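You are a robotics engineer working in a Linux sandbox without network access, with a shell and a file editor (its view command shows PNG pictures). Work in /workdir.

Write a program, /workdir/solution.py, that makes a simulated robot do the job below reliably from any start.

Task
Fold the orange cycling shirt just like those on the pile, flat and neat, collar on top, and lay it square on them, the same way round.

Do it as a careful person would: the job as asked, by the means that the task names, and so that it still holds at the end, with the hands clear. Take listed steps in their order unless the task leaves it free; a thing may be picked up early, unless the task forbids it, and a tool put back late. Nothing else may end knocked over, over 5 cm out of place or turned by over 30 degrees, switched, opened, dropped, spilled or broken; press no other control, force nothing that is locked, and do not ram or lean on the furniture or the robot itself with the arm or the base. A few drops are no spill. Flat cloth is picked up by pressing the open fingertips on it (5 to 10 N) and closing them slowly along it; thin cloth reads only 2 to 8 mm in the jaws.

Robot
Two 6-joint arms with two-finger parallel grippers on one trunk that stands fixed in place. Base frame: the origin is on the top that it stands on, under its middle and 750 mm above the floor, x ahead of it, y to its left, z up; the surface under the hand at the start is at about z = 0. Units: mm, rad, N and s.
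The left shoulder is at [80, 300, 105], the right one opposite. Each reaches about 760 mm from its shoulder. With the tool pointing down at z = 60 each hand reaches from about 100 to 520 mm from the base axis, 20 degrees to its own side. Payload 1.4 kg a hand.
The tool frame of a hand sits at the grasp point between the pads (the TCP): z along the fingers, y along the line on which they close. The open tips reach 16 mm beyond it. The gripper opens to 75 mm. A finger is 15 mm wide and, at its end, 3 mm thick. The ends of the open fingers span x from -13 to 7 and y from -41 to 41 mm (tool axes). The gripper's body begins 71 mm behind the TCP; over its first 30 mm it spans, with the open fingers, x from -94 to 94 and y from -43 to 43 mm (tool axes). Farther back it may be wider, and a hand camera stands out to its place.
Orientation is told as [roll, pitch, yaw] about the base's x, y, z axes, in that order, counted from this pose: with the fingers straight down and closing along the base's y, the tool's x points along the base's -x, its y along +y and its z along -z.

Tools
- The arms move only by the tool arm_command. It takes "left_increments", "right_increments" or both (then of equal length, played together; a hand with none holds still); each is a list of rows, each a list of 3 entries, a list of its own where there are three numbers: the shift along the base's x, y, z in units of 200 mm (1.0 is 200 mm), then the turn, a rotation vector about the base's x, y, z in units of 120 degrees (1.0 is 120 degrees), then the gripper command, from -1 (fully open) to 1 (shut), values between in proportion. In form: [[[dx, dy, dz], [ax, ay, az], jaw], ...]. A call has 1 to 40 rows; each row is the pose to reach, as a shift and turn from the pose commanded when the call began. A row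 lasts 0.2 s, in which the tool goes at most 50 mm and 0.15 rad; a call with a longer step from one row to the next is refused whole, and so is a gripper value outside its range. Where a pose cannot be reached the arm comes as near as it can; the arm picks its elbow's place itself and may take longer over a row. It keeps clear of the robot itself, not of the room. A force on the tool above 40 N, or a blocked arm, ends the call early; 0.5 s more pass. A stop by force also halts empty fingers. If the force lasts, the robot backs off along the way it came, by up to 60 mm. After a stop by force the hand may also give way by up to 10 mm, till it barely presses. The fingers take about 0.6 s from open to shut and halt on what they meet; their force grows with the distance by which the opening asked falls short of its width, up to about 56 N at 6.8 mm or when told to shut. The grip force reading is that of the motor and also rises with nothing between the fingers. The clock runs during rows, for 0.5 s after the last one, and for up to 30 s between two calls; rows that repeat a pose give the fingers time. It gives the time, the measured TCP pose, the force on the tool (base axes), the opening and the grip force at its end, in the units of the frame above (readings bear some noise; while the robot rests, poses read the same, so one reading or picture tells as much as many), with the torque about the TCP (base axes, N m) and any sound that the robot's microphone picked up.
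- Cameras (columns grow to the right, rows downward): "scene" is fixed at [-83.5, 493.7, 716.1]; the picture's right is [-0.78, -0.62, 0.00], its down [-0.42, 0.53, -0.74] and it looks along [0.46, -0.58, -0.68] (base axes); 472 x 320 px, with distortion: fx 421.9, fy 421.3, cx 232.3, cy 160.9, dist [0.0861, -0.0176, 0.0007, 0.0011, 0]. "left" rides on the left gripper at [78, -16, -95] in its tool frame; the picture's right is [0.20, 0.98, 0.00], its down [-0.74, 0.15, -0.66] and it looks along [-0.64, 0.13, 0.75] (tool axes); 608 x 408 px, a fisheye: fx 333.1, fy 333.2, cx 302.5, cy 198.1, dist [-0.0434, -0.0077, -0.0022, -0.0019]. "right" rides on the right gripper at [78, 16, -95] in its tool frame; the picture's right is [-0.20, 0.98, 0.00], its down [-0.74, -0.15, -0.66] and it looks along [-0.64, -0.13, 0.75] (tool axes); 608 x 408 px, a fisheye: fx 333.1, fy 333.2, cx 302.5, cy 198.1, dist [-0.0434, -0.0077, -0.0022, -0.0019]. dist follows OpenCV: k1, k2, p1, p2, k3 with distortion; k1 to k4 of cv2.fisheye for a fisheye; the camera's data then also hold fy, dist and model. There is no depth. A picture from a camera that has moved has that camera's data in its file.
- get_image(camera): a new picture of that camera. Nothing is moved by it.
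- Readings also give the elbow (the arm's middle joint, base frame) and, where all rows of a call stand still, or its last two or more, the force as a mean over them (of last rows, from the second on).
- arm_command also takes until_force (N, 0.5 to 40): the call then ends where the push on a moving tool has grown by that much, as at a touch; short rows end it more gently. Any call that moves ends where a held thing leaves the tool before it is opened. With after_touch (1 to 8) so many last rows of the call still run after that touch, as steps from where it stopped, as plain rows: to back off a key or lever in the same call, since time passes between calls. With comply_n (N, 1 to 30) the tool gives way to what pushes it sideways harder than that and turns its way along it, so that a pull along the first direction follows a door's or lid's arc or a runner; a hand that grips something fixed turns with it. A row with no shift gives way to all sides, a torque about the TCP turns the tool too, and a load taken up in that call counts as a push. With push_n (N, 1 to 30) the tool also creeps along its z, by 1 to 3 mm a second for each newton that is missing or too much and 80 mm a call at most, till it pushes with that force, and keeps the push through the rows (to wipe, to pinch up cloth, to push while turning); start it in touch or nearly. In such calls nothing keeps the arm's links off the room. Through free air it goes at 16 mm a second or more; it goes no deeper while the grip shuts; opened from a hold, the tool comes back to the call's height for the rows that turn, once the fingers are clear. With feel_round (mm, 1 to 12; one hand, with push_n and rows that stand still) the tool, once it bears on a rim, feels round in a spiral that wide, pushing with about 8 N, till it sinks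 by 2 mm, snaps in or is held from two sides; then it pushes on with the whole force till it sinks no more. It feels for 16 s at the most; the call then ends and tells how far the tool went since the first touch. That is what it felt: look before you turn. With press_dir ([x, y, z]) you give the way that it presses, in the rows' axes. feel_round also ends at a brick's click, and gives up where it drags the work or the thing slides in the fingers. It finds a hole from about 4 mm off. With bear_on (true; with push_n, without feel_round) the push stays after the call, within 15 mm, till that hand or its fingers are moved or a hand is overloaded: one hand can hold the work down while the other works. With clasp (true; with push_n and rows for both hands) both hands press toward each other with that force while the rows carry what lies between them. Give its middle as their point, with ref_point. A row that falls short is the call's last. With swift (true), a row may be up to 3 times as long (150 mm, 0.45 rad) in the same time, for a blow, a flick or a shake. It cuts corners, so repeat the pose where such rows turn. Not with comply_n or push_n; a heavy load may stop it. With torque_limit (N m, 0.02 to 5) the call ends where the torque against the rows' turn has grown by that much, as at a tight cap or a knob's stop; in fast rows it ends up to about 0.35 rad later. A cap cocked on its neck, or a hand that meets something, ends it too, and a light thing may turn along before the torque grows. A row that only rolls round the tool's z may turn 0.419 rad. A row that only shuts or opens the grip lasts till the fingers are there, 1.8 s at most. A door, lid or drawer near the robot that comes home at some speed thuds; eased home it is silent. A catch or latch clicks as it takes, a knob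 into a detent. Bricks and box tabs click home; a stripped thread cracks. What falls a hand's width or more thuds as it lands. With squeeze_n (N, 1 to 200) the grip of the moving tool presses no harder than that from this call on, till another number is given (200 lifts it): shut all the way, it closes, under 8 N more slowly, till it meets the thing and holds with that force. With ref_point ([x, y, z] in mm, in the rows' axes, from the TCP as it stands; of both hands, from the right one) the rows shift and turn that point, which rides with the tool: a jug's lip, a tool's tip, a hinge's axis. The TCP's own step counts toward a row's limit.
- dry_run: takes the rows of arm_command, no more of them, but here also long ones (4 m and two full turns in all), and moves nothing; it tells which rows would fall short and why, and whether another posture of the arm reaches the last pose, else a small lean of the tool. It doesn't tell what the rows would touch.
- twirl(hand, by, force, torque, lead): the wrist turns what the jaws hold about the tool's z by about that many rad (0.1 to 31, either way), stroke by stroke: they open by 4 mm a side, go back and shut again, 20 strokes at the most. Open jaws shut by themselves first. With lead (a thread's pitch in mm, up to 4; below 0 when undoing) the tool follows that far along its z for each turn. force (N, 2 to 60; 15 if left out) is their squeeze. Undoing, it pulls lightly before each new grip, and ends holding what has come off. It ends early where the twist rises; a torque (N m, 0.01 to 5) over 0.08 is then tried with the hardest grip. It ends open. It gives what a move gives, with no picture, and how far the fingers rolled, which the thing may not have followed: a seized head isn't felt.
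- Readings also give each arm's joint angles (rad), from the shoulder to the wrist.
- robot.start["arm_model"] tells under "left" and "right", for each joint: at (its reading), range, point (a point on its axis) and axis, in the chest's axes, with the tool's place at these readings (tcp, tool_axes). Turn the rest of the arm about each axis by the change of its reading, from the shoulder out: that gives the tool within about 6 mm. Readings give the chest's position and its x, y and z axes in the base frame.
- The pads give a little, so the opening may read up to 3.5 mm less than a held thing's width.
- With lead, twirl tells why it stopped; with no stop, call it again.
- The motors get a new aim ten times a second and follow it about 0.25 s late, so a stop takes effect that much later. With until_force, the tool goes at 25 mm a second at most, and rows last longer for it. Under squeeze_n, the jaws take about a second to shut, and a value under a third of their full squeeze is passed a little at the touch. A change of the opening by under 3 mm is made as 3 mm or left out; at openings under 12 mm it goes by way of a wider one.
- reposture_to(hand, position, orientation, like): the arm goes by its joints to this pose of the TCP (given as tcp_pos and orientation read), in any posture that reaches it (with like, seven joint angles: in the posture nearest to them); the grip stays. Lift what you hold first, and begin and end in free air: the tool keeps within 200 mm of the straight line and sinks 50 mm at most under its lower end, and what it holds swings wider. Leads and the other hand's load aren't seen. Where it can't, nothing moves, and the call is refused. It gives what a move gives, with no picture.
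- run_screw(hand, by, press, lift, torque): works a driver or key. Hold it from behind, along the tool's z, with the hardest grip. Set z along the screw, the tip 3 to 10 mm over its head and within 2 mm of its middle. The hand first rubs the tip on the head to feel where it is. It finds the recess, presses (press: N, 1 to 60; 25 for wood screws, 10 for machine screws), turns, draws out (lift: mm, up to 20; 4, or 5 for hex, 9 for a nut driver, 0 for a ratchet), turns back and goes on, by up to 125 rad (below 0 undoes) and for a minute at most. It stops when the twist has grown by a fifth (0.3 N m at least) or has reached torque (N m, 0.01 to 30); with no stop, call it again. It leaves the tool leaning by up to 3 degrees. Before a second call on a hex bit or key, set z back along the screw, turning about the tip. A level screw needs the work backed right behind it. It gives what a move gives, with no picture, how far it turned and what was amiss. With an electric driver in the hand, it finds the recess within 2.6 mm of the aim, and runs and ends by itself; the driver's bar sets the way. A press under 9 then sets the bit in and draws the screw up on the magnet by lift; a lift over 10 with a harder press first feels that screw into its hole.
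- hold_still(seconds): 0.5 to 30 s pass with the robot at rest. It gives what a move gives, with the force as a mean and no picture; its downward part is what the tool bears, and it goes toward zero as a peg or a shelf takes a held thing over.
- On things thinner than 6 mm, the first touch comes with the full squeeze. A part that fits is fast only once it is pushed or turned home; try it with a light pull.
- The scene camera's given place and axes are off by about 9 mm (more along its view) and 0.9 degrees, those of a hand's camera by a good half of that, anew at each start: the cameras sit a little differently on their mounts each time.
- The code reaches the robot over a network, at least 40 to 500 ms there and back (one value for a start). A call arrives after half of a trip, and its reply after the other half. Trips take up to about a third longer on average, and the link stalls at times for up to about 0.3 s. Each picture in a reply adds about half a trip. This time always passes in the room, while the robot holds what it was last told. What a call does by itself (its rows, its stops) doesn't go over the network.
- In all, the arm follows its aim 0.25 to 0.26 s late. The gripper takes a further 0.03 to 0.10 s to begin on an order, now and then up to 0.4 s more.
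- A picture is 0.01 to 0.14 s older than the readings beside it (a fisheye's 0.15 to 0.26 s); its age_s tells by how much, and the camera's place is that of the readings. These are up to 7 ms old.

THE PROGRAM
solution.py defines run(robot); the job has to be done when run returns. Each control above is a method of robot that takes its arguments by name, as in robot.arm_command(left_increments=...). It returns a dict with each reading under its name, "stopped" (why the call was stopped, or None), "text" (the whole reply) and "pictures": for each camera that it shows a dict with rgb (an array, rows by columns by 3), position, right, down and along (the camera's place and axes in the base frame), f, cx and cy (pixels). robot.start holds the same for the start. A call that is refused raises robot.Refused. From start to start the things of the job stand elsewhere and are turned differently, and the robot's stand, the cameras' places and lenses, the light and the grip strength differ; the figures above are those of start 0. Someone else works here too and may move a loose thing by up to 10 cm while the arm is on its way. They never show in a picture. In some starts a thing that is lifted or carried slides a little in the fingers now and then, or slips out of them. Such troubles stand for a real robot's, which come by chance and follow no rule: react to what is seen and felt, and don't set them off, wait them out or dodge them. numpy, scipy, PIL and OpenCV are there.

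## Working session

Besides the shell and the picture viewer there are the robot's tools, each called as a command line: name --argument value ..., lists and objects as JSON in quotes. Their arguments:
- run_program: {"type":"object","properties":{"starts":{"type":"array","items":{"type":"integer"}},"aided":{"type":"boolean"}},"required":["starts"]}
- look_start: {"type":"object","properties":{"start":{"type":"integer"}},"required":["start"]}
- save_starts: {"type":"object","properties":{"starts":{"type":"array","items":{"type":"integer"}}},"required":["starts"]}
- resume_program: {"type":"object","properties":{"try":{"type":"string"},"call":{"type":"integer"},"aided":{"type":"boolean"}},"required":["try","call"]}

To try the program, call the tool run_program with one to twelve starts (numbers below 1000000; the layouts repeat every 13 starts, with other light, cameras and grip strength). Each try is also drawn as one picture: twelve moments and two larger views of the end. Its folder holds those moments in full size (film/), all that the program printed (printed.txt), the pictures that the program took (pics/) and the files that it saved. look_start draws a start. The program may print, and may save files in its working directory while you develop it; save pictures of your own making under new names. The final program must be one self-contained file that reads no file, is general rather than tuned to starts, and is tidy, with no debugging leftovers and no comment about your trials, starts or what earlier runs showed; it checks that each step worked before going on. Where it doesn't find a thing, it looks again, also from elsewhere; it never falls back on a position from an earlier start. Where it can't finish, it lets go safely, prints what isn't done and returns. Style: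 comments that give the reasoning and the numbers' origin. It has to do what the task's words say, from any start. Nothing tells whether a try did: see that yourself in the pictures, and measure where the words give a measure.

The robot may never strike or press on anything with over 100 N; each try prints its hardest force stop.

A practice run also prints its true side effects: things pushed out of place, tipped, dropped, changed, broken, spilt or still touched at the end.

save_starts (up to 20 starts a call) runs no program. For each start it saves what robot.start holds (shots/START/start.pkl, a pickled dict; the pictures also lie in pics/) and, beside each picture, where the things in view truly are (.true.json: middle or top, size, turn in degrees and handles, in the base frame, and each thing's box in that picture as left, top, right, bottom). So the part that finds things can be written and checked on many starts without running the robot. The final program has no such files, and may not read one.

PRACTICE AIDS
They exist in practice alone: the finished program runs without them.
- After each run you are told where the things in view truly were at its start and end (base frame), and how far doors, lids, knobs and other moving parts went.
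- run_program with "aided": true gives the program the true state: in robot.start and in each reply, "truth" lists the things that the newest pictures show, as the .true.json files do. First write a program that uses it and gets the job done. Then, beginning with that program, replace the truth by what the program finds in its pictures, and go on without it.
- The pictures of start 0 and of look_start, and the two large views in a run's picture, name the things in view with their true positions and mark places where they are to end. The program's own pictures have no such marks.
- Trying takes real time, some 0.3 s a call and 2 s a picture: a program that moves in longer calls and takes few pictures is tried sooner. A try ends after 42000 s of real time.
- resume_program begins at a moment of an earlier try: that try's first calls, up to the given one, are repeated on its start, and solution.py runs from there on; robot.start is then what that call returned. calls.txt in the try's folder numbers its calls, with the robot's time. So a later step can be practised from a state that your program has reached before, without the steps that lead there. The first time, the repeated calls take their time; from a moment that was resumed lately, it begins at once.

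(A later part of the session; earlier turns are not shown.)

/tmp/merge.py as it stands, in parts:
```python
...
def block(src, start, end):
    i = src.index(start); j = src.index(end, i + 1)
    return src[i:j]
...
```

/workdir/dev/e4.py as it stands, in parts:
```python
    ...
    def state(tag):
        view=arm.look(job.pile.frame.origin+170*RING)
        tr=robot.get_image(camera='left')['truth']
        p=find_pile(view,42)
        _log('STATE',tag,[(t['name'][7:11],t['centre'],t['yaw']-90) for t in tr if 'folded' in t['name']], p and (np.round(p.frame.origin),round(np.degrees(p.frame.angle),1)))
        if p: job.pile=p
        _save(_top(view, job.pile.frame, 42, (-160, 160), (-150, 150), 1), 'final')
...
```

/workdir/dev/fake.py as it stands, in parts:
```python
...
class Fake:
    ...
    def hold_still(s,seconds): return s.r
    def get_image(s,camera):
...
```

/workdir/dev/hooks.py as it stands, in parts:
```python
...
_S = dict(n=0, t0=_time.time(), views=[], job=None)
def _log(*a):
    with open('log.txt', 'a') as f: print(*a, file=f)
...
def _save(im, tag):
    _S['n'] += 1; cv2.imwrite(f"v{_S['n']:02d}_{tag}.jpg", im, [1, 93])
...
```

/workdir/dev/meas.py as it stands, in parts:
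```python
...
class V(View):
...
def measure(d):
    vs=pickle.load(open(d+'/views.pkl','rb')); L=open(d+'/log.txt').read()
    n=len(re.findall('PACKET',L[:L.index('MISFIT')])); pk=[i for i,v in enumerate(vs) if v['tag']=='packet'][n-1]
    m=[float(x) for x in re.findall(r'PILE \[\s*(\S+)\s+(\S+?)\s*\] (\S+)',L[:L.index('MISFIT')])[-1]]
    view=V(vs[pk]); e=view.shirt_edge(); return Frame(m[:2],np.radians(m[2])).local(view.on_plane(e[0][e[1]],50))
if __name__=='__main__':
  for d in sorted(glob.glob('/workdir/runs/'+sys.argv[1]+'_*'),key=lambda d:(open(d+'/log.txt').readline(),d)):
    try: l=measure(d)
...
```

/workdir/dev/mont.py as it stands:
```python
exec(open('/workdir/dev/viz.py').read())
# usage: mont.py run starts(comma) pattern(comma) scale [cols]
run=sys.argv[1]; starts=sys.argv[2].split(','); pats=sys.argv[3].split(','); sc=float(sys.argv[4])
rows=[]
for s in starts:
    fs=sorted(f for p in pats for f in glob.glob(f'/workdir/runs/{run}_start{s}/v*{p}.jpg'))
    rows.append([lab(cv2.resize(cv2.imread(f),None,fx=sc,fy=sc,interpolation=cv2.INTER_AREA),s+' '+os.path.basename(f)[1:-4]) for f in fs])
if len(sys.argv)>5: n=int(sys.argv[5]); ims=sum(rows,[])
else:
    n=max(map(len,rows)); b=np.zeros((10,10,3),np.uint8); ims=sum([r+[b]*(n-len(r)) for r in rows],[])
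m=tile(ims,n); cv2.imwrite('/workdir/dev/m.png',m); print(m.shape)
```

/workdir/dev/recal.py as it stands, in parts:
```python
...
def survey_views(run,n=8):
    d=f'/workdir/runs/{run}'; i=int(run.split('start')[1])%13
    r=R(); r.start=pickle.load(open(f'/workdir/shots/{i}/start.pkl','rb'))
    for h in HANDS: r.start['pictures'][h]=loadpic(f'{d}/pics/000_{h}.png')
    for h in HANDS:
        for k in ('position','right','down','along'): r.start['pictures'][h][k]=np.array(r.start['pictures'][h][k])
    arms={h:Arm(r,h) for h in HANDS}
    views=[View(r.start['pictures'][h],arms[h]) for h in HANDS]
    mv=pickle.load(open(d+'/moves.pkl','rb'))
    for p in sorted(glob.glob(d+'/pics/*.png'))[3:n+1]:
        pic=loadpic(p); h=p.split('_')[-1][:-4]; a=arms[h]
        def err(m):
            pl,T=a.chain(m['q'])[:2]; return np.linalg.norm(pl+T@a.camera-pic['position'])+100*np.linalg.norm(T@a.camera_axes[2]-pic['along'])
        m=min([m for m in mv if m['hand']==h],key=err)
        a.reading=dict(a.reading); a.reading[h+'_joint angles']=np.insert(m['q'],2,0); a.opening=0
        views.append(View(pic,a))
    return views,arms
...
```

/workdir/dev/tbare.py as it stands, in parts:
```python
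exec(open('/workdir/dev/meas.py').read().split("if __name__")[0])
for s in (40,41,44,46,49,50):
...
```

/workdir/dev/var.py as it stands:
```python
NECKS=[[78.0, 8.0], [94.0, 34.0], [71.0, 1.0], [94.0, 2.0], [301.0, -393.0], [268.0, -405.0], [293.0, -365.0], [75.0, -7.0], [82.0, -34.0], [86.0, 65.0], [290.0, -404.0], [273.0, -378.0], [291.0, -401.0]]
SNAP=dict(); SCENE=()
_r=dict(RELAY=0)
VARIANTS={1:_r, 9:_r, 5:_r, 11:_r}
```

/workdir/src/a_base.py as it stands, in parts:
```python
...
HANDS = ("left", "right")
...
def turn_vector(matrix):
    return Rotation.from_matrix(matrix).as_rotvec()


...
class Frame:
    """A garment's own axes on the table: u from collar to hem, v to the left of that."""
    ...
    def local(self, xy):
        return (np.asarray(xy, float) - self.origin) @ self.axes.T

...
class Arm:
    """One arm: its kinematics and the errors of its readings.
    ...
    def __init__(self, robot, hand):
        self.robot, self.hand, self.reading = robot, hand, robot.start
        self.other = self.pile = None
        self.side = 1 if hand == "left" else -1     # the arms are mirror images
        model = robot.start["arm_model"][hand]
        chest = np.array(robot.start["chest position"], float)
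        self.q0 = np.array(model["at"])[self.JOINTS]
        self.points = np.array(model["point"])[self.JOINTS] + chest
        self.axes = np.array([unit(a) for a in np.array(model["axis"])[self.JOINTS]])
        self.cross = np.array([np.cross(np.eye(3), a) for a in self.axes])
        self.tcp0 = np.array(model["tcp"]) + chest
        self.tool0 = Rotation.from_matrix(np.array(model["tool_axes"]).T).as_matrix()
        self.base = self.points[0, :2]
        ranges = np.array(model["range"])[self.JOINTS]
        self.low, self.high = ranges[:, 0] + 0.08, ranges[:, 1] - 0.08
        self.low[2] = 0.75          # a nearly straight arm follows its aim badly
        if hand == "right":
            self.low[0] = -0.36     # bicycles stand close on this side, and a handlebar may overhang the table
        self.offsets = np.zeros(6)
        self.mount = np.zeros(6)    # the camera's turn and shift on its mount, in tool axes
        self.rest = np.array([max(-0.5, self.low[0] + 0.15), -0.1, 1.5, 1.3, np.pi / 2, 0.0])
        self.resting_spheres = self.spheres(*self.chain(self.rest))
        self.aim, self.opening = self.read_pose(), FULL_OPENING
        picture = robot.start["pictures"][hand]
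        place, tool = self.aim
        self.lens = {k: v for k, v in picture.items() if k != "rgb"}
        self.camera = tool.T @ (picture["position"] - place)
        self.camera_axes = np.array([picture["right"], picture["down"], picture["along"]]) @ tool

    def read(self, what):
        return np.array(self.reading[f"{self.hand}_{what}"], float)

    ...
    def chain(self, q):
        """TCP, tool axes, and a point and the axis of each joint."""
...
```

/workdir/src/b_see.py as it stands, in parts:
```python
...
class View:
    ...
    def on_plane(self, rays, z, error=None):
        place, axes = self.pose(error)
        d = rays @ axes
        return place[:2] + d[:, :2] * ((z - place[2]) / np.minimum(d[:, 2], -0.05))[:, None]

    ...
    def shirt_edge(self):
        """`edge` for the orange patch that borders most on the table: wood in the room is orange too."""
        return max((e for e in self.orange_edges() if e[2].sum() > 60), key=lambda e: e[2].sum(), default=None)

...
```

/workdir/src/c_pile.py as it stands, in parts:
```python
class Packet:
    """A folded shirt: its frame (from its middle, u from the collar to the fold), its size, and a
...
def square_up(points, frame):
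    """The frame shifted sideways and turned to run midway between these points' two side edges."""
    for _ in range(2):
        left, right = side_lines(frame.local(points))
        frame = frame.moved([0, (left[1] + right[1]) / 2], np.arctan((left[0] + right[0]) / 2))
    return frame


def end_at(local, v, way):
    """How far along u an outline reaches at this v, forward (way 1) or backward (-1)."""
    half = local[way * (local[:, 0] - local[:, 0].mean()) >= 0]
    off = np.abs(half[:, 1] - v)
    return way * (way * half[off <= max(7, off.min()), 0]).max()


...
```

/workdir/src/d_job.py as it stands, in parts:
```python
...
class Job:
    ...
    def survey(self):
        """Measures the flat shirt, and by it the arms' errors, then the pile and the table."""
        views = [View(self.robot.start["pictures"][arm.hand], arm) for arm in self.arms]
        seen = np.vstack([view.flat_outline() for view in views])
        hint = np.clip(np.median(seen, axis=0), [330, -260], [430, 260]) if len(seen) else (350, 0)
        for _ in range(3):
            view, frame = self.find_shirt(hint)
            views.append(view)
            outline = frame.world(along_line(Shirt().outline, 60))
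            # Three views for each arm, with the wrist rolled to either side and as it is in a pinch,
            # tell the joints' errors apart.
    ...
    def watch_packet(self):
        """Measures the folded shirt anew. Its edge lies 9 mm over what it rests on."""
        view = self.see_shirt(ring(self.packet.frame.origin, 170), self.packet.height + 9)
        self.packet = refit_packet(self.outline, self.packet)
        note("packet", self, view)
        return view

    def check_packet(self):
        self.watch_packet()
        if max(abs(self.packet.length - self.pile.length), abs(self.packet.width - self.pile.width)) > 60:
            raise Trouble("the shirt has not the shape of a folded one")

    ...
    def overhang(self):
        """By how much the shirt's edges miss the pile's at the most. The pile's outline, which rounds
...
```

```bash
cd /workdir && cat > dev/flare.py <<'E'
"""usage: flare.py runs : widths before and after the lay, and times"""
import pickle,glob,re,sys,types
src=open('/workdir/dev/meas.py').read().split("if __name__")[0]; exec(src)
def note(*a): pass
rows=[]
for run in sys.argv[1].split(','):
  for d in sorted(glob.glob('/workdir/runs/'+run+'_*')):
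    try:
        vs=pickle.load(open(d+'/views.pkl','rb')); L=open(d+'/log.txt').read()
        head=L[:L.index('MISFIT')]; n=len(re.findall('PACKET',head)); pk=[v for v in vs if v['tag']=='packet']
        def out(v,z):
            view=V(v); e=view.shirt_edge(); p=view.on_plane(e[0][e[1]],z); f=square_up(p,Frame(v['origin'],v['angle'])); return f.local(p)
        a,b=out(pk[n-2],9),out(pk[n-1],50)
        def W(l,us): u0=l[:,0].min(); return np.array([end_at(l[:,::-1],u0+u,1)-end_at(l[:,::-1],u0+u,-1) for u in us])
        us=(35,65,120,200)
        lay=head[head.rindex('== lay'):]; after=lay[lay.index('GAP lay'):]
        gap=[float(x) for x in after.split('\n')[0].split()[2:]]
        ts=sorted(set(float(x) for x in re.findall(r' t=(\S+) ',after)))
        sep=int(re.findall(r'sep (\d+)',lay)[0])
        s=int(d.split('start')[1]); wa,wb=W(a,us),W(b,us)
        print(run,'%3d L%-2d'%(s,s%13),'pre',wa.round().astype(int),'post',wb.round().astype(int),'flare',(wb-wa).round().astype(int),'gap',gap,'sep',sep,'dt',np.diff(ts[:3]).round(1),'len %.0f %.0f'%(np.ptp(a[:,0]),np.ptp(b[:,0])))
        rows.append((wb[0]-wa[0],ts[2]-ts[0],sep,min(gap),max(gap),wa[0],wa[3],np.ptp(a[:,0])))
    except Exception as ex: print(d[-7:],'-',repr(ex))
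R=np.array(rows); print(np.corrcoef(R.T)[0].round(2), R.mean(0).round(1), R.std(0).round(1))
E
python3 dev/flare.py 020,021,022,023
```

```text
020  26 L0  pre [184 183 180 174] post [208 206 192 194] flare [23 23 12 20] gap [4.9, 2.9] sep 127 dt [3.4 5.6] len 265 278
020  28 L2  pre [186 186 183 188] post [207 213 200 211] flare [21 26 16 22] gap [6.7, 4.3] sep 142 dt [5.3 5.1] len 255 281
020  29 L3  pre [175 176 175 175] post [195 197 192 198] flare [19 21 17 23] gap [6.5, 6.5] sep 132 dt [4.  5.4] len 254 262
020  30 L4  pre [174 175 172 171] post [198 214 194 177] flare [24 39 22  6] gap [2.7, 4.3] sep 126 dt [4.2 5.1] len 253 260
020  31 L5  pre [168 173 174 170] post [176 192 183 180] flare [ 8 19  9  9] gap [7.6, 4.8] sep 135 dt [3.8 5.7] len 273 310
start32 - ValueError('substring not found')
020  33 L7  pre [174 178 178 178] post [188 192 181 178] flare [14 14  2  1] gap [6.7, 6.8] sep 132 dt [4.3 6.3] len 302 292
020  34 L8  pre [165 166 167 171] post [190 188 178 174] flare [25 22 11  3] gap [7.0, 6.7] sep 125 dt [4.4 5.1] len 261 258
020  35 L9  pre [157 162 167 177] post [184 187 197 186] flare [27 25 30  9] gap [7.2, 6.8] sep 140 dt [4.1 6.2] len 242 269
start36 - ValueError('substring not found')
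020  37 L11 pre [172 172 171 181] post [191 192 218 177] flare [19 20 48 -4] gap [5.1, 2.9] sep 143 dt [3.6 5.1] len 236 248
start38 - ValueError('substring not found')
021  39 L0  pre [183 186 189 183] post [192 217 208 186] flare [ 9 31 20  3] gap [6.4, 6.3] sep 135 dt [3.8 1.7] len 237 240
021  40 L1  pre [175 178 178 171] post [201 204 196 181] flare [27 26 17  9] gap [5.2, 4.8] sep 124 dt [3.9 3.2] len 240 251
021  41 L2  pre [172 169 172 169] post [220 224 207 177] flare [48 55 35  8] gap [5.9, 6.4] sep 124 dt [5.5 3.6] len 229 231
021  42 L3  pre [179 179 180 182] post [187 205 193 182] flare [ 8 25 13  1] gap [6.8, 7.0] sep 132 dt [4.2 2.6] len 237 239
021  43 L4  pre [182 181 174 169] post [179 205 195 171] flare [-2 24 21  2] gap [4.8, 6.0] sep 124 dt [3.7 1.4] len 231 242
021  44 L5  pre [175 181 180 181] post [187 207 199 183] flare [13 27 18  2] gap [4.7, 5.2] sep 133 dt [3.5 4.2] len 241 241
021  45 L6  pre [171 174 175 175] post [189 202 201 175] flare [18 27 26  0] gap [6.0, 6.6] sep 125 dt [4.4 3.2] len 238 240
021  46 L7  pre [180 178 179 178] post [187 199 188 178] flare [ 7 21  9  0] gap [6.4, 7.0] sep 129 dt [3.6 1.9] len 230 235
021  48 L9  pre [175 173 175 179] post [201 209 193 179] flare [25 35 18  1] gap [6.6, 6.6] sep 128 dt [3.7 1.9] len 228 241
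021  49 L10 pre [177 185 187 188] post [180 194 195 180] flare [ 3  9  9 -8] gap [6.4, 8.0] sep 137 dt [3.8 2.4] len 241 247
021  50 L11 pre [178 183 179 179] post [200 207 196 178] flare [22 24 16 -2] gap [6.4, 6.4] sep 129 dt [3.6 2.8] len 236 240
021  51 L12 pre [176 176 172 171] post [196 201 190 172] flare [20 25 18  2] gap [5.9, 5.6] sep 124 dt [3.3 2.2] len 235 242
022  52 L0  pre [177 181 176 170] post [183 185 170 168] flare [ 6  5 -6 -2] gap [8.1, 7.5] sep 124 dt [3.7 6.3] len 229 229
022  53 L1  pre [162 163 162 161] post [180 181 184 164] flare [19 18 21  3] gap [7.0, 5.3] sep 124 dt [3.8 6.6] len 238 251
022  54 L2  pre [174 171 168 161] post [193 194 177 163] flare [19 23  8  2] gap [6.9, 7.2] sep 124 dt [5.7 6.7] len 228 239
022  55 L3  pre [166 170 168 167] post [181 185 176 167] flare [16 15  8  0] gap [5.6, 5.0] sep 124 dt [3.4 5.9] len 234 235
022  56 L4  pre [162 160 155 159] post [172 182 166 157] flare [11 22 11 -2] gap [6.5, 6.5] sep 124 dt [3.4 6.9] len 231 231
022  57 L5  pre [169 168 162 161] post [182 189 179 158] flare [13 21 17 -3] gap [5.0, 6.3] sep 124 dt [3.6 6.8] len 231 232
022  58 L6  pre [163 172 171 171] post [182 202 198 175] flare [19 30 27  4] gap [6.3, 5.7] sep 124 dt [3.8 6.8] len 240 244
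022  59 L7  pre [175 174 167 165] post [197 190 176 166] flare [22 17  9  1] gap [6.7, 5.0] sep 124 dt [4.  7.3] len 222 232
022  60 L8  pre [172 167 161 159] post [180 182 166 157] flare [ 9 15  6 -3] gap [4.6, 5.8] sep 124 dt [3.9 6.1] len 227 233
start61 - ValueError('substring not found')
022  62 L10 pre [152 162 155 157] post [171 180 174 160] flare [19 19 19  4] gap [6.9, 6.7] sep 124 dt [3.4 7.4] len 243 249
022  63 L11 pre [164 165 163 157] post [178 182 168 157] flare [14 17  5  0] gap [5.8, 5.0] sep 124 dt [3.5 5.7] len 229 233
023  64 L12 pre [167 165 162 166] post [187 187 175 160] flare [20 22 13 -6] gap [7.0, 6.0] sep 124 dt [3.3 6.8] len 229 234
023  65 L0  pre [170 173 172 164] post [194 192 184 164] flare [24 19 12  0] gap [6.9, 8.1] sep 124 dt [3.3 5.9] len 223 235
023  66 L1  pre [168 169 167 164] post [186 187 185 169] flare [18 18 18  5] gap [6.5, 6.2] sep 124 dt [3.  6.2] len 235 253
023  67 L2  pre [172 171 173 168] post [214 212 195 170] flare [43 40 22  2] gap [6.1, 4.8] sep 124 dt [3.8 6.2] len 232 228
023  68 L3  pre [181 181 179 173] post [193 194 186 176] flare [12 13  8  3] gap [6.2, 6.2] sep 124 dt [3.8 6.9] len 236 241
023  69 L4  pre [165 167 162 158] post [190 196 184 167] flare [25 29 22  9] gap [6.1, 6.5] sep 124 dt [3.3 7.2] len 233 243
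023  70 L5  pre [172 172 170 172] post [193 211 191 177] flare [21 39 21  4] gap [6.2, 5.5] sep 124 dt [3.  5.9] len 235 240
023  71 L6  pre [176 173 172 169] post [184 191 181 172] flare [ 8 18  9  3] gap [7.5, 5.4] sep 124 dt [3.3 7.1] len 233 237
023  72 L7  pre [182 182 177 170] post [201 195 184 171] flare [19 14  7  1] gap [6.3, 6.0] sep 124 dt [3.1 6.4] len 223 227
023  73 L8  pre [172 171 168 168] post [178 176 171 163] flare [ 6  5  3 -5] gap [5.0, 4.0] sep 124 dt [4.  6.4] len 227 233
023  74 L9  pre [169 168 167 169] post [189 189 178 171] flare [20 21 11  2] gap [6.6, 6.6] sep 124 dt [3.7 6.1] len 228 237
023  75 L10 pre [168 165 163 165] post [195 208 192 170] flare [28 43 29  5] gap [6.8, 6.3] sep 124 dt [3.  6.1] len 230 244
[ 1.    0.21 -0.14 -0.04 -0.15 -0.21 -0.12 -0.03] [ 17.8   9.  127.2   5.6   6.5 172.2 170.6 238.2] [ 9.2  1.8  5.3  1.1  0.8  7.1  7.9 14.6]
```

```bash
cd /workdir && ls runs | sed 's/_.*//' | sort | uniq -c | tr '\n' ' '; ls runs | grep -v start | head; ls dev old; ls runs/023_start67 runs/023_start67/film; ls runs/023_start67/pics | tr '\n' ' '; grep -n "" runs/023_start67/calls.txt | sed -n 85,125p | cut -c1-140
```

```text
      1 002       1 003       6 004       6 005      12 006      12 007       6 008       6 009      12 010       9 011      12 012      12 013       2 014      12 015      12 016      12 017      12 019      12 020      12 021      12 022      12 023 dev:
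c1.py
c2.py
c3.py
cal.py
cal2.py
cal3.py
caldata.pkl
cloth.py
clr.py
clr2.py
clr3.py
clrfit.py
clrfit2.py
crop.py
e1.py
e2.py
e3.py
e4.py
e5.py
e6.py
fake.py
finals.py
firstfinal.py
fk.sh
flare.py
gaps.py
hooks.py
lib.py
m.png
m0.png
m1.png
m2.png
m3.png
ma.png
map.py
map2.py
map3.py
mast.py
mast2.py
mb.png
meas.py
mont.py
pushes.py
reach.py
recal.py
recal_all.py
search.py
show.py
side.py
summ.py
t.py
tbare.py
tcal.py
tfollow.py
tpile.py
var.py
viz.py
x11.py

old:
hooks7.py
src10
src12
src13
src15
src16
src17
src19
src20
src22
src7
runs/023_start67:
calls.txt
film
film.png
log.txt
moves.pkl
pics
printed.txt
solution.py
v01_table.jpg
v02_top.jpg
v03_top.jpg
v04_pack.jpg
v05_pack.jpg
v06_pack.jpg
v07_final.jpg
v08_final.jpg
v09_final.jpg
v10_final.jpg
views.pkl

runs/023_start67/film:
00_0s.png
01_20s.png
02_40s.png
03_59s.png
04_80s.png
05_97s.png
06_123s.png
07_146s.png
08_177s.png
09_217s.png
10_256s.png
11_286s.png
000_left.json 000_left.png 000_right.json 000_right.png 000_scene.json 000_scene.png 003_right.json 003_right.png 006_right.json 006_right.png 008_right.json 008_right.png 012_left.json 012_left.png 014_left.json 014_left.png 016_left.json 016_left.png 019_left.json 019_left.png 021_left.json 021_left.png 025_left.json 025_left.png 037_left.json 037_left.png 041_left.json 041_left.png 053_left.json 053_left.png 058_left.json 058_left.png 059_right.json 059_right.png 069_left.json 069_left.png 070_right.json 070_right.png 077_left.json 077_left.png 080_left.json 080_left.png 091_right.json 091_right.png 095_left.json 095_left.png 122_left.json 122_left.png 125_right.json 125_right.png 130_left.json 130_left.png 131_right.json 131_right.png 139_left.json 139_left.png 140_right.json 140_right.png 147_left.json 147_left.png 152_left.json 152_left.png 153_right.json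 153_right.png 161_left.json 161_left.png 162_right.json 162_right.png 169_left.json 169_left.png 181_left.json 181_left.png 206_left.json 206_left.png 85:85 136.1 s arm_command
86:86 137.9 s arm_command
87:87 138.7 s arm_command
88:88 139.7 s arm_command
89:89 140.6 s arm_command
90:90 142.2 s arm_command
91:91 143.6 s arm_command
92:92 145.6 s arm_command
93:93 146.4 s arm_command
94:94 147.3 s arm_command
95:95 148.3 s arm_command
96:96 149.9 s arm_command
97:97 151.3 s arm_command
98:98 153.1 s arm_command
99:99 154.5 s arm_command
100:100 154.5 s get_image
101:101 156.2 s arm_command
102:102 158.0 s arm_command
103:103 158.0 s get_image
104:104 166.3 s arm_command
105:105 168.5 s arm_command
106:106 169.7 s arm_command
107:107 169.8 s get_image
108:108 169.9 s get_image
109:109 170.9 s arm_command
110:110 172.6 s arm_command
111:111 177.2 s arm_command
112:112 178.8 s arm_command
113:113 181.6 s arm_command
114:114 185.4 s arm_command
115:115 185.4 s get_image
116:116 185.5 s get_image
117:117 191.6 s arm_command
118:118 193.7 s arm_command
119:119 194.8 s arm_command
120:120 196.6 s arm_command
121:121 199.0 s arm_command
122:122 199.0 s get_image
123:123 204.9 s arm_command
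124:124 206.8 s arm_command
125:125 207.8 s arm_command
```

save_starts --starts '[67,75,70]'

```text
shots/67: start.pkl, pics/000_scene.true.json, pics/000_right.true.json, pics/000_left.true.json
shots/75: start.pkl, pics/000_scene.true.json, pics/000_right.true.json, pics/000_left.true.json
shots/70: start.pkl, pics/000_scene.true.json, pics/000_right.true.json, pics/000_left.true.json
```

View /workdir/runs/023_start67/film.png

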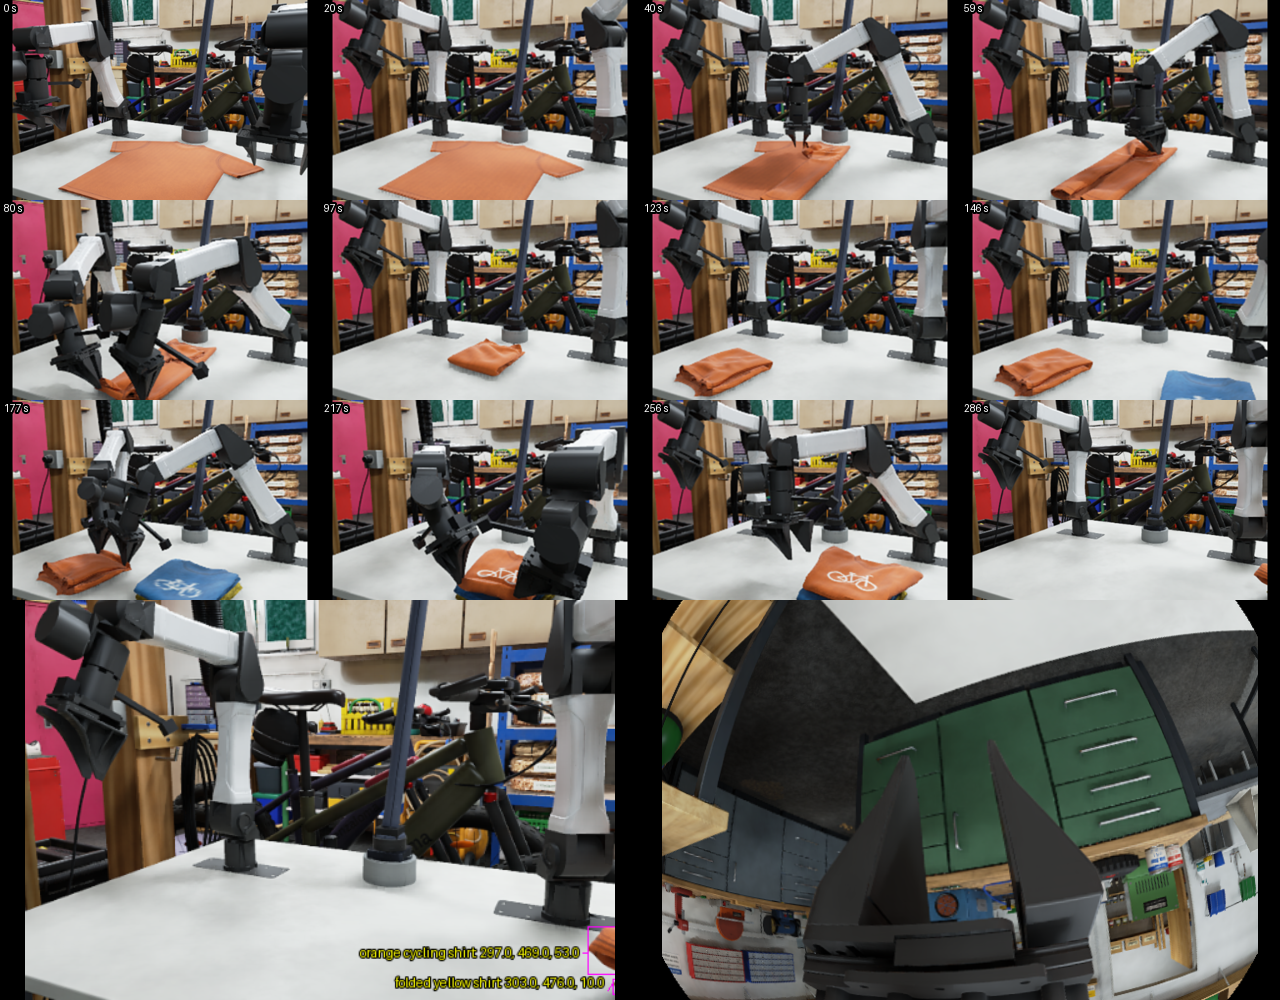

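```bash
cd /workdir && cat > dev/mklab.py <<'E'
"""usage: mklab.py run_folder start : writes dev/state.py with the job's state just before the first lay"""
import pickle,re,sys,types,base64,zlib
exec(open('/workdir/dev/meas.py').read().split("if __name__")[0])
d='/workdir/runs/'+sys.argv[1]; start=pickle.load(open(f'/workdir/shots/{sys.argv[2]}/start.pkl','rb'))
L=open(d+'/log.txt').read(); head=L[:L.index('== lay')]
moves=pickle.load(open(d+'/moves.pkl','rb'))[:len(re.findall(r'^ t=',head,re.M))]; vs=pickle.load(open(d+'/views.pkl','rb'))
offs=[np.radians([float(x) for x in m.split(',')]) for m in re.findall(r'array\(\[(.*?)\]\)',re.findall(r'^CAL.*',L,re.M)[-1])]
start={k:v for k,v in start.items() if k!='truth'}; start['pictures']={h:{k:v for k,v in p.items() if k!='rgb'} for h,p in start['pictures'].items()}
robot=types.SimpleNamespace(start=start); st={}
for hand,off in zip(HANDS,offs):
    arm=Arm(robot,hand); A=[];b=[]
    for v in vs:
        if v['hand']!=hand: continue
        P=np.array(v['lens']['position']); AX=np.array([v['lens'][k] for k in('right','down','along')])
        cam=lambda m:(lambda p,T:p+T@arm.camera)(*arm.chain(m['q'])[:2])
        m=min((m for m in moves if m['hand']==hand),key=lambda m:np.linalg.norm(cam(m)-P))
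        if np.linalg.norm(cam(m)-P)>3: continue
        _,tool,points,axes=arm.chain(m['q']); S=np.block([[axes.T,tool,np.zeros((3,3))],[np.cross(axes,P-points).T,np.zeros((3,3)),tool]])
        e=np.r_[turn_vector((AX.T@v['pose'][1]).T),v['pose'][0]-P]; W=np.r_[[300]*3,1,1,1][:,None]
        A.append(S[:,6:]*W); b.append((e-S[:,:6]@off)*W[:,0])
    mount,res=np.linalg.lstsq(np.vstack(A),np.concatenate(b),rcond=None)[:2]; print(hand,len(A),mount.round(3),res)
    last=[m for m in moves if m['hand']==hand][-1]
    gap=float(re.findall(r'^ t=\S+ %s .* gap (\S+)'%hand[0],head,re.M)[-1])
    st[hand]=dict(offsets=off,mount=mount,aim=last['aim'],opening=gap)
pile=[float(x) for x in re.findall(r'PILE \[\s*(\S+)\s+(\S+?)\s*\] (\S+) (\S+) (\S+) (\S+)',head)[-1]]
pk=re.findall(r'PACKET (\w+) \[\s*(\S+)\s+(\S+?)\s*\] (\S+) (\S+) (\S+)',head)[-1]
t=float(re.findall(r'^ t=(\S+)',head,re.M)[-1])
call=[l for l in open(d+'/calls.txt') if 'get_image' in l and float(l.split()[1])>=t-.05][0]; print(call,pile,pk)
blob=base64.b64encode(zlib.compress(pickle.dumps(dict(start=start,arms=st,pile=pile,packet=[float(x) for x in pk[1:]],last=pk[0])))).decode()
open(f'/workdir/dev/state{sys.argv[2]}.py','w').write(f'STATE={blob!r}\n')
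E
python3 dev/mklab.py 023_start67 67; python3 dev/mklab.py 023_start75 75; python3 dev/mklab.py 023_start70 70
cat > dev/lab.py <<'E'

import base64 as _b, zlib as _z
class _Proxy:
    def __init__(s, robot, start): s._r, s.start = robot, start
    def __getattr__(s, k): return getattr(s._r, k)
def _scene(tag):
    _save(_S['job'].robot.get_image(camera='scene')['pictures']['scene']['rgb'][:, :, ::-1], tag + 'S')
_carry = carry
def carry(ways, length, first, last=None, swift=False):
    cuts = [first] + [c for c in CUTS if first < c < (last or 99)] + [last]
    for a, b in zip(cuts, cuts[1:]):
        if not _carry(ways, length, a, b, swift): return False
        if CUTS: _scene(f'c{b}')
    return True
def run(robot):
    try:
        st = _pickle.loads(_z.decompress(_b.b64decode(STATE)))
        job = Job(_Proxy(robot, st['start'])); job.stage = 'lab'; now = robot.hold_still(seconds=0.5)
        p, k = st['pile'], st['packet']
        job.pile = Packet(Frame(p[:2], np.radians(p[2])), *p[3:]); job.packet = Packet(Frame(k[:2], np.radians(k[2])), *k[3:])
        _log('PILE', np.round(job.pile.frame.origin), p[2], *p[3:])
        for arm in job.arms:
            arm.__dict__.update(st['arms'][arm.hand], reading=now, pile=job.pile)
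            if arm.hand == st['last']: job.last = arm
        job.check_packet()
        if job.lay():
            job.watch_packet(); job.overhang(); _scene('end')
    except Exception: _log(_tb.format_exc()); print(_tb.format_exc()[-300:])
    _log('real', round(_time.time() - _S['t0']))
E
cat > lab.sh <<'E'
# usage: lab.sh start 'python overrides'
cat src/a_base.py src/b_see.py src/c_pile.py src/d_job.py dev/hooks.py dev/var.py dev/state$1.py dev/lab.py > solution.py
echo "CUTS=()" >> solution.py; echo "$2" >> solution.py; python3 -m py_compile solution.py
E
cp -r src old/src23; cp solution.py old/solution23.py; sh lab.sh 67 'CUTS=(2,3,8,9,10,11,12)'
```

```text
left 6 [ 0.002 -0.004  0.    -0.26   0.984  0.273] [0.22271424]
right 2 [ 4.000e-03  1.000e-03 -4.000e-03 -3.022e+00  3.982e+00 -1.564e+00] [0.11209445]
103 158.0 s get_image
 [387.0, 117.0, 354.1, 218.0, 177.0, 42.0] ('right', '405.', '-176.', '169.9', '225.0', '171.0')
left 2 [ 0.002  0.004 -0.001 -0.102  0.858 -0.054] [2.23257316e-05]
right 7 [-4.000e-03 -0.000e+00  3.000e-03  1.031e+00 -2.761e+00  3.280e+00] [0.0999568]
98 168.8 s get_image
 [276.0, 135.0, 47.5, 223.0, 179.0, 42.0] ('right', '412.', '-94.', '216.5', '228.0', '163.0')
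left 2 [-3.000e-03 -2.000e-03  4.000e-03  9.440e-01 -6.206e+00 -1.615e+00] [0.00036927]
right 8 [-2.000e-03 -7.000e-03 -2.000e-03 -3.487e+00  2.464e+00  1.610e-01] [0.0556923]
106 178.3 s get_image
 [278.0, 106.0, 48.2, 220.0, 177.0, 42.0] ('right', '417.', '-121.', '201.4', '231.0', '170.0')
```

resume_program --try "023_start67" --call 103

```text
start 67: the program ran to its end; ended at 204 s after 40 calls; force stops 0; side effects: shirt pile was pushed out of place; picture: runs/025_start67/film.png
truly, at the start (base frame, mm): orange cycling shirt middle [274.0, -3.0, 2.0], its own corners (two of the hem, then the upper outer ends) [[509.0, 159.0, 2.0], [502.0, -174.0, 2.0], [154.0, -253.0, 3.0], [164.0, 252.0, 3.0]], the middle of its top edge [71.0, 1.0, 2.0], 100% lying open; folded blue shirt middle [323.0, 481.0, 31.0], turned 121.0 degrees; folded yellow shirt middle [310.0, 486.0, 10.0], turned 118.0 degrees
truly, at the end (base frame, mm): orange cycling shirt middle [388.0, 126.0, 56.0], its own corners (two of the hem, then the upper outer ends) [[293.0, 94.0, 57.0], [303.0, 211.0, 49.0], [314.0, 100.0, 60.0], [334.0, 170.0, 67.0]], the middle of its top edge [288.0, 136.0, 43.0], 27% lying open; folded blue shirt middle [387.0, 117.0, 31.0], turned 83.0 degrees; folded yellow shirt middle [377.0, 127.0, 10.0], turned 80.0 degrees
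truly, parts that move: olive e-bike rear brake lever turns from 0 (shut) to 24 (open) degrees: -0 at the start, -0 to -0 on the way, -0 at the end
```

```bash
cd /workdir && ls runs/025_start67 && grep -vE "PLANDETAIL" runs/025_start67/log.txt | cut -c1-170 | tail -42; python3 dev/mont.py 025 67 S,final 0.85 4
```

```text
calls.txt
film
film.png
log.txt
moves.pkl
pics
printed.txt
solution.py
v01_pack.jpg
v02_c2S.jpg
v03_c3S.jpg
v04_c4S.jpg
v05_c7S.jpg
v06_c8S.jpg
v07_c9S.jpg
v08_c10S.jpg
v09_c11S.jpg
v10_c12S.jpg
v11_cNoneS.jpg
v12_final.jpg
v13_endS.jpg
views.pkl
 t=171.4 l n=1 tip [323. -97.  40.] err [-0. -3.  6.] lean 24 hd -15 F [0.2 0.6 0.6] gap 44.2 q [ 1.   0.6  1.4  0.8  1.4 -0.9]   
 t=171.4 r n=1 tip [ 284. -216.   37.] err [ 1. -0.  4.] lean 24 hd 164 F [-0.7 -1.   1. ] gap 44.5 q [ 0.3 -0.3  2.4  0.8  1.3 -1. ]   
 t=173.1 l n=5 tip [325. -98.  13.] err [ 1. -4. 11.] lean 24 hd -15 F [-0.5  0.8  3.1] gap 44.2 q [ 1.   0.6  1.5  0.7  1.4 -0.9]   
 t=173.1 r n=5 tip [ 289. -215.    9.] err [6. 1. 8.] lean 24 hd 163 F [-1.4 -0.7  6.9] gap 44.5 q [ 0.3 -0.3  2.5  0.6  1.3 -1. ]   
 t=177.1 l n=17 tip [328. -98.  12.] err [ 22. -33.  38.] lean 24 hd -16 F [ 0.9 -2.1  9.6] gap 6.5 q [ 1.   0.6  1.5  0.7  1.4 -0.9]   
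 t=177.1 r n=17 tip [ 287. -220.    7.] err [32.  7. 16.] lean 23 hd 163 F [1.  0.3 8.2] gap 4.4 q [ 0.3 -0.3  2.5  0.6  1.3 -1. ]   
 t=178.7 l n=5 tip [326. -97.  21.] err [ 3. -3. -5.] lean 23 hd -15 F [-1.3  0.8 -0.9] gap 6.1 q [ 1.   0.6  1.4  0.8  1.3 -0.9]   
 t=178.7 r n=5 tip [ 283. -217.   22.] err [-0. -1. -4.] lean 23 hd 163 F [ 0.4  0.9 -1.4] gap 4.4 q [ 0.3 -0.3  2.4  0.7  1.3 -1. ]   
GAP lay 6.1 4.4
 t=179.7 l n=2 tip [327. -95.  48.] err [ 0. -2. -8.] lean 23 hd -16 F [-2.3  1.8 -1.7] gap 6.1 q [ 1.   0.6  1.4  0.9  1.4 -0.9]   
 t=179.7 r n=2 tip [ 287. -217.   54.] err [ 0.  1. -3.] lean 21 hd 164 F [-0.8 -0.1 -1.7] gap 4.4 q [ 0.3 -0.3  2.3  0.8  1.3 -1. ]   
 t=181.1 l n=4 tip [344. -99. 142.] err [ -3.  -0. -11.] lean 29 hd -17 F [-0.9  1.5 -1.9] gap 6.1 q [ 0.9  0.5  1.1  1.1  1.4 -0.9]   
 t=181.1 r n=4 tip [ 304. -222.  148.] err [-1.  2. -5.] lean 23 hd 164 F [-1.1  1.8 -2.7] gap 4.4 q [ 0.3 -0.3  2.   1.1  1.4 -1. ]   
 t=183.4 l n=5 tip [ 375. -110.  255.] err [-3. -0. -7.] lean 42 hd -17 F [-1.9  0.2 -2.5] gap 5.1 q [ 0.9  0.5  0.8  1.1  1.4 -1. ]   
 t=183.4 r n=5 tip [ 337. -233.  259.] err [-3.  1. -3.] lean 30 hd 164 F [-0.5  0.8 -2.3] gap 4.4 q [ 0.3 -0.2  1.5  1.4  1.4 -1.1]   
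 t=187.2 l n=16 tip [261. 187. 259.] err [-1. -2. -2.] lean 30 hd -3 F [ 0.4 -0.5  2.5] gap 5.1 q [ 0.9 -0.4  1.6  1.5  1.9 -0.8]   
 t=187.2 r n=16 tip [248.  58. 261.] err [-0. -4. -1.] lean 33 hd 175 F [-0.9 -1.2 -2.1] gap 4.1 q [ 1.   0.3  0.9  1.4  1.3 -0.4]   
BARE [ 0.   17.99]
APART 24.93 3
 t=189.9 l n=8 tip [258. 196. 149.] err [-3.  5.  1.] lean 13 hd -5 F [2.2 0.  0.6] gap 5.1 q [ 0.7 -0.3  1.9  1.3  1.6 -1. ]   
 t=189.9 r n=8 tip [246.  65. 162.] err [-1.  1. 14.] lean 31 hd 175 F [0.4 0.7 3.5] gap 4.1 q [ 0.9  0.5  1.   1.4  1.1 -0.4]   
APART 26.68 3
 t=191.4 l n=4 tip [320. 186. 149.] err [-3.  2. -1.] lean 18 hd -6 F [-3.   0.5 -2.1] gap 5.1 q [ 0.4 -0.2  1.8  1.2  1.4 -1.2]   
 t=191.4 r n=4 tip [306.  58. 153.] err [-3.  0.  2.] lean 25 hd 174 F [-6.  -4.9 -4.6] gap 4.1 q [ 0.9  0.5  1.   1.3  1.2 -0.5]   
 t=192.7 l n=3 tip [362. 181. 143.] err [-1. -0. -1.] lean 19 hd -6 F [-2.4  0.8 -2.5] gap 5.1 q [ 0.4  0.   1.7  1.2  1.3 -1.3]   
 t=192.7 r n=3 tip [345.  53. 147.] err [-5. -0.  2.] lean 23 hd 174 F [-3.9 -3.7 -2.9] gap 3.7 q [ 0.8  0.6  0.9  1.3  1.3 -0.6]   
 t=193.9 l n=3 tip [404. 177. 126.] err [-2.  0. -0.] lean 18 hd -6 F [-3.5  0.5 -1.5] gap 5.1 q [ 0.3  0.2  1.5  1.2  1.3 -1.3]   
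 t=193.9 r n=3 tip [387.  50. 129.] err [-6.  0.  3.] lean 22 hd 174 F [-4.3 -3.4 -3.7] gap 3.7 q [ 0.8  0.7  0.9  1.3  1.4 -0.7]   
 t=195.1 l n=3 tip [434. 176. 103.] err [-3.  2.  1.] lean 17 hd -6 F [-4.7  1.2 -2.3] gap 5.1 q [ 0.3  0.3  1.4  1.2  1.3 -1.4]   
 t=195.1 r n=3 tip [418.  47. 106.] err [-6.  0.  4.] lean 22 hd 174 F [-4.3 -4.1 -2.6] gap 3.7 q [ 0.8  0.7  0.8  1.2  1.4 -0.7]   
 t=196.6 l n=4 tip [468. 172.  60.] err [-4.  1.  5.] lean 16 hd -6 F [-2.8  0.4  0.9] gap 5.1 q [ 0.3  0.5  1.3  1.2  1.3 -1.4]   
 t=196.6 r n=4 tip [454.  43.  63.] err [-5. -1.  9.] lean 21 hd 174 F [-7.4 -5.5 -0.9] gap 3.7 q [ 0.7  0.9  0.8  1.2  1.4 -0.7]   
 t=198.6 l n=5 tip [502. 168.  65.] err [-2.  0. -3.] lean 18 hd -6 F [ 2.4 -1.2  0.4] gap 34.3 q [ 0.3  0.6  1.2  1.1  1.3 -1.4]   
 t=198.6 r n=5 tip [486.  41.  61.] err [-4.  1. -7.] lean 24 hd 174 F [4.2 4.5 1.8] gap 34.0 q [ 0.7  0.9  0.7  1.1  1.4 -0.8]   
 t=199.8 l n=2 tip [505. 180. 112.] err [-0. -2. -7.] lean 20 hd -6 F [-2.1 -0.3 -1.7] gap 34.3 q [ 0.3  0.5  1.1  1.2  1.3 -1.4]   
 t=199.8 r n=2 tip [488.  26. 113.] err [-1.  2. -7.] lean 28 hd 174 F [6.8 4.3 3.2] gap 34.0 q [ 0.6  0.8  0.8  1.1  1.4 -0.8]   
 t=201.6 r n=6 tip [ 352. -362.  222.] err [ 1. -1.  2.] lean 26 hd 78 F [ 2.2 -0.2  1.9] gap 34.0 q [-0.2 -0.1  1.5  1.3  1.6 -0. ] sw  
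 t=204.0 l n=9 tip [455. 140. 354.] err [ 2. -3. -5.] lean 42 hd 174 F [-0.2 -0.6 -1.4] gap 0.0 q [0.1 0.3 0.8 1.4 1.2 1.6] sw  
NOTCH 10.65 -2.45
PACKET left [386. 129.] 351.6 222.0 188.0
MISFIT [-2. -4. -3. -7.] [ -5. -10. -19.  26.  13.  -0.] [-1.92 11.6 ] -0.04
real 1487
(1173, 1612, 3)
```

View /workdir/dev/m.png

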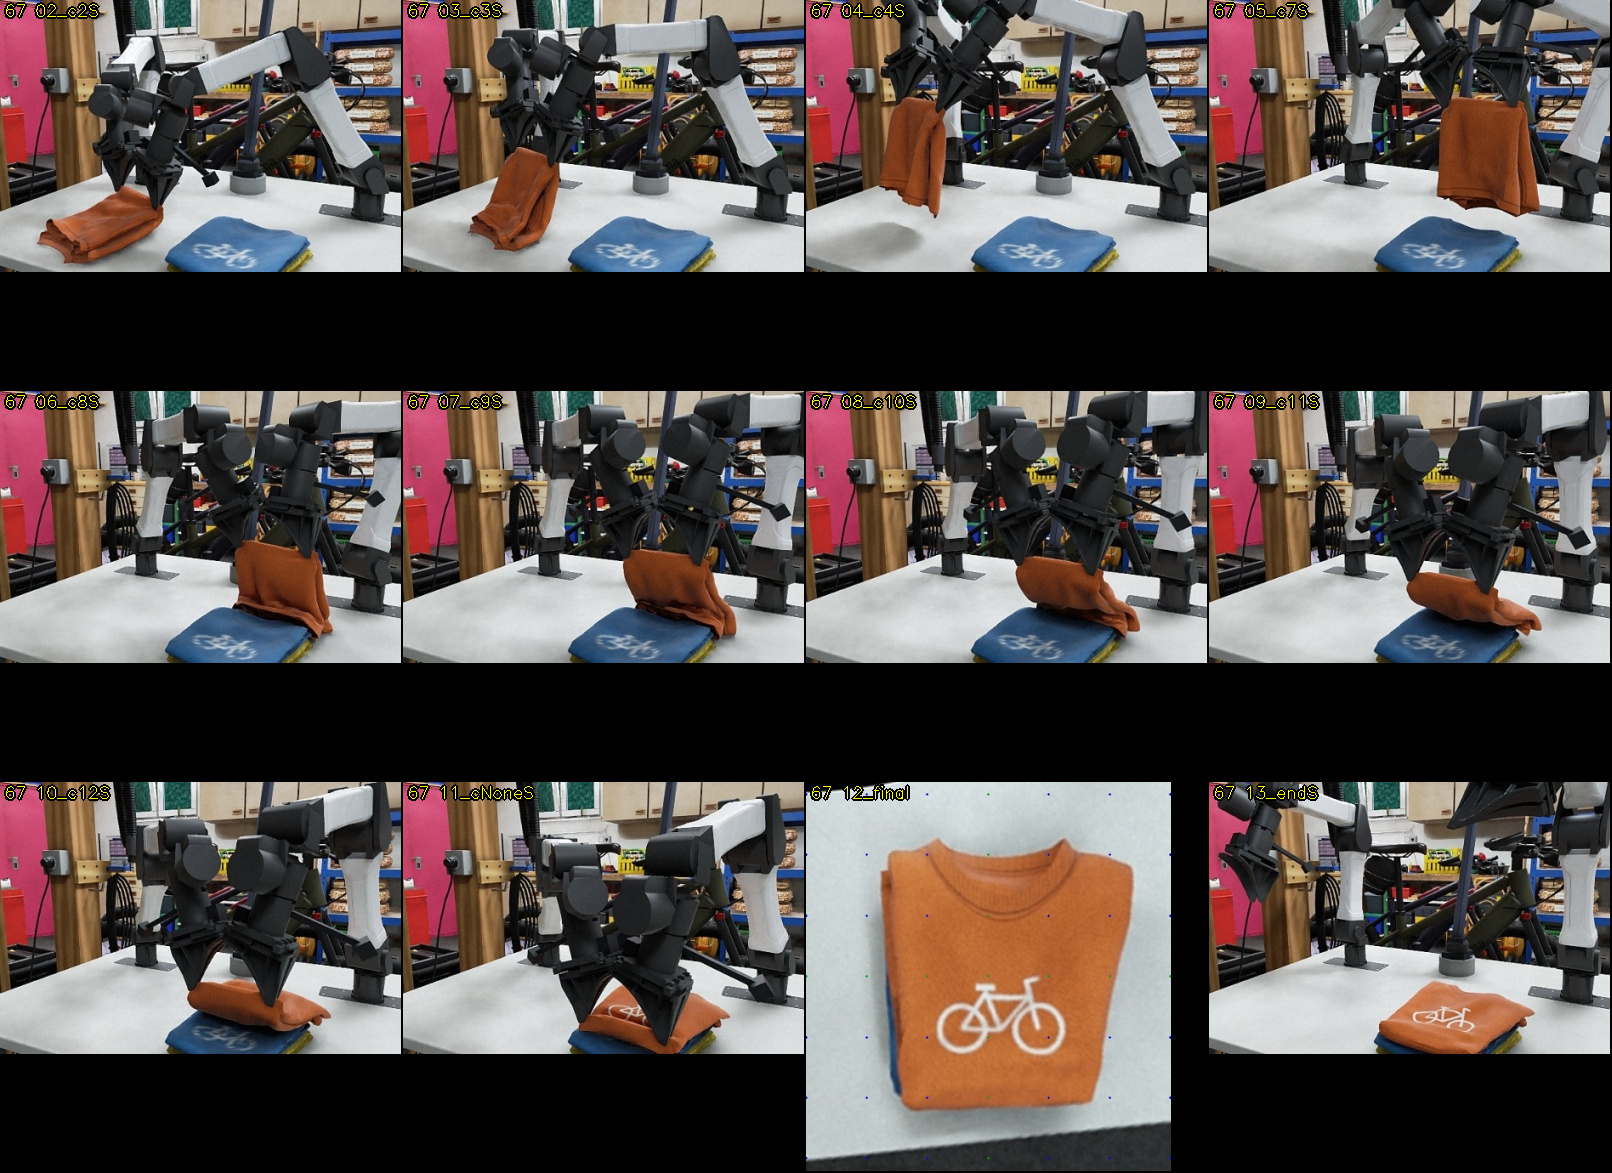

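```bash
cd /workdir && cat > lab.sh <<'E'
# usage: lab.sh start 'python overrides' 'sed script'
cat src/a_base.py src/b_see.py src/c_pile.py src/d_job.py dev/hooks.py dev/var.py dev/state$1.py dev/lab.py | sed -e "${3:-}" > solution.py
echo "CUTS=()" >> solution.py; echo "$2" >> solution.py; python3 -m py_compile solution.py
E
sh lab.sh 67 'CUTS=(8,)' 's/max(np.ptp(across) \/ 2 - 26, HALF_SPAN)/44/'; grep -n "middle, half =" solution.py
```

```text
1589:        middle, half = (across.max() + across.min()) / 2, 44
```

resume_program --try "023_start67" --call 103

```text
start 67: the program ran to its end; ended at 202 s after 28 calls; force stops 0; side effects: shirt pile was pushed out of place; picture: runs/026_start67/film.png
truly, at the start (base frame, mm): orange cycling shirt middle [274.0, -3.0, 2.0], its own corners (two of the hem, then the upper outer ends) [[509.0, 159.0, 2.0], [502.0, -174.0, 2.0], [154.0, -253.0, 3.0], [164.0, 252.0, 3.0]], the middle of its top edge [71.0, 1.0, 2.0], 100% lying open; folded blue shirt middle [323.0, 481.0, 31.0], turned 121.0 degrees; folded yellow shirt middle [310.0, 486.0, 10.0], turned 118.0 degrees
truly, at the end (base frame, mm): orange cycling shirt middle [394.0, 114.0, 55.0], its own corners (two of the hem, then the upper outer ends) [[294.0, 69.0, 49.0], [344.0, 166.0, 61.0], [329.0, 71.0, 52.0], [342.0, 148.0, 64.0]], the middle of its top edge [286.0, 115.0, 43.0], 27% lying open; folded blue shirt middle [387.0, 117.0, 31.0], turned 83.0 degrees; folded yellow shirt middle [377.0, 127.0, 10.0], turned 80.0 degrees
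truly, parts that move: olive e-bike rear brake lever turns from 0 (shut) to 24 (open) degrees: -0 at the start, -0 to -0 on the way, -0 at the end
```

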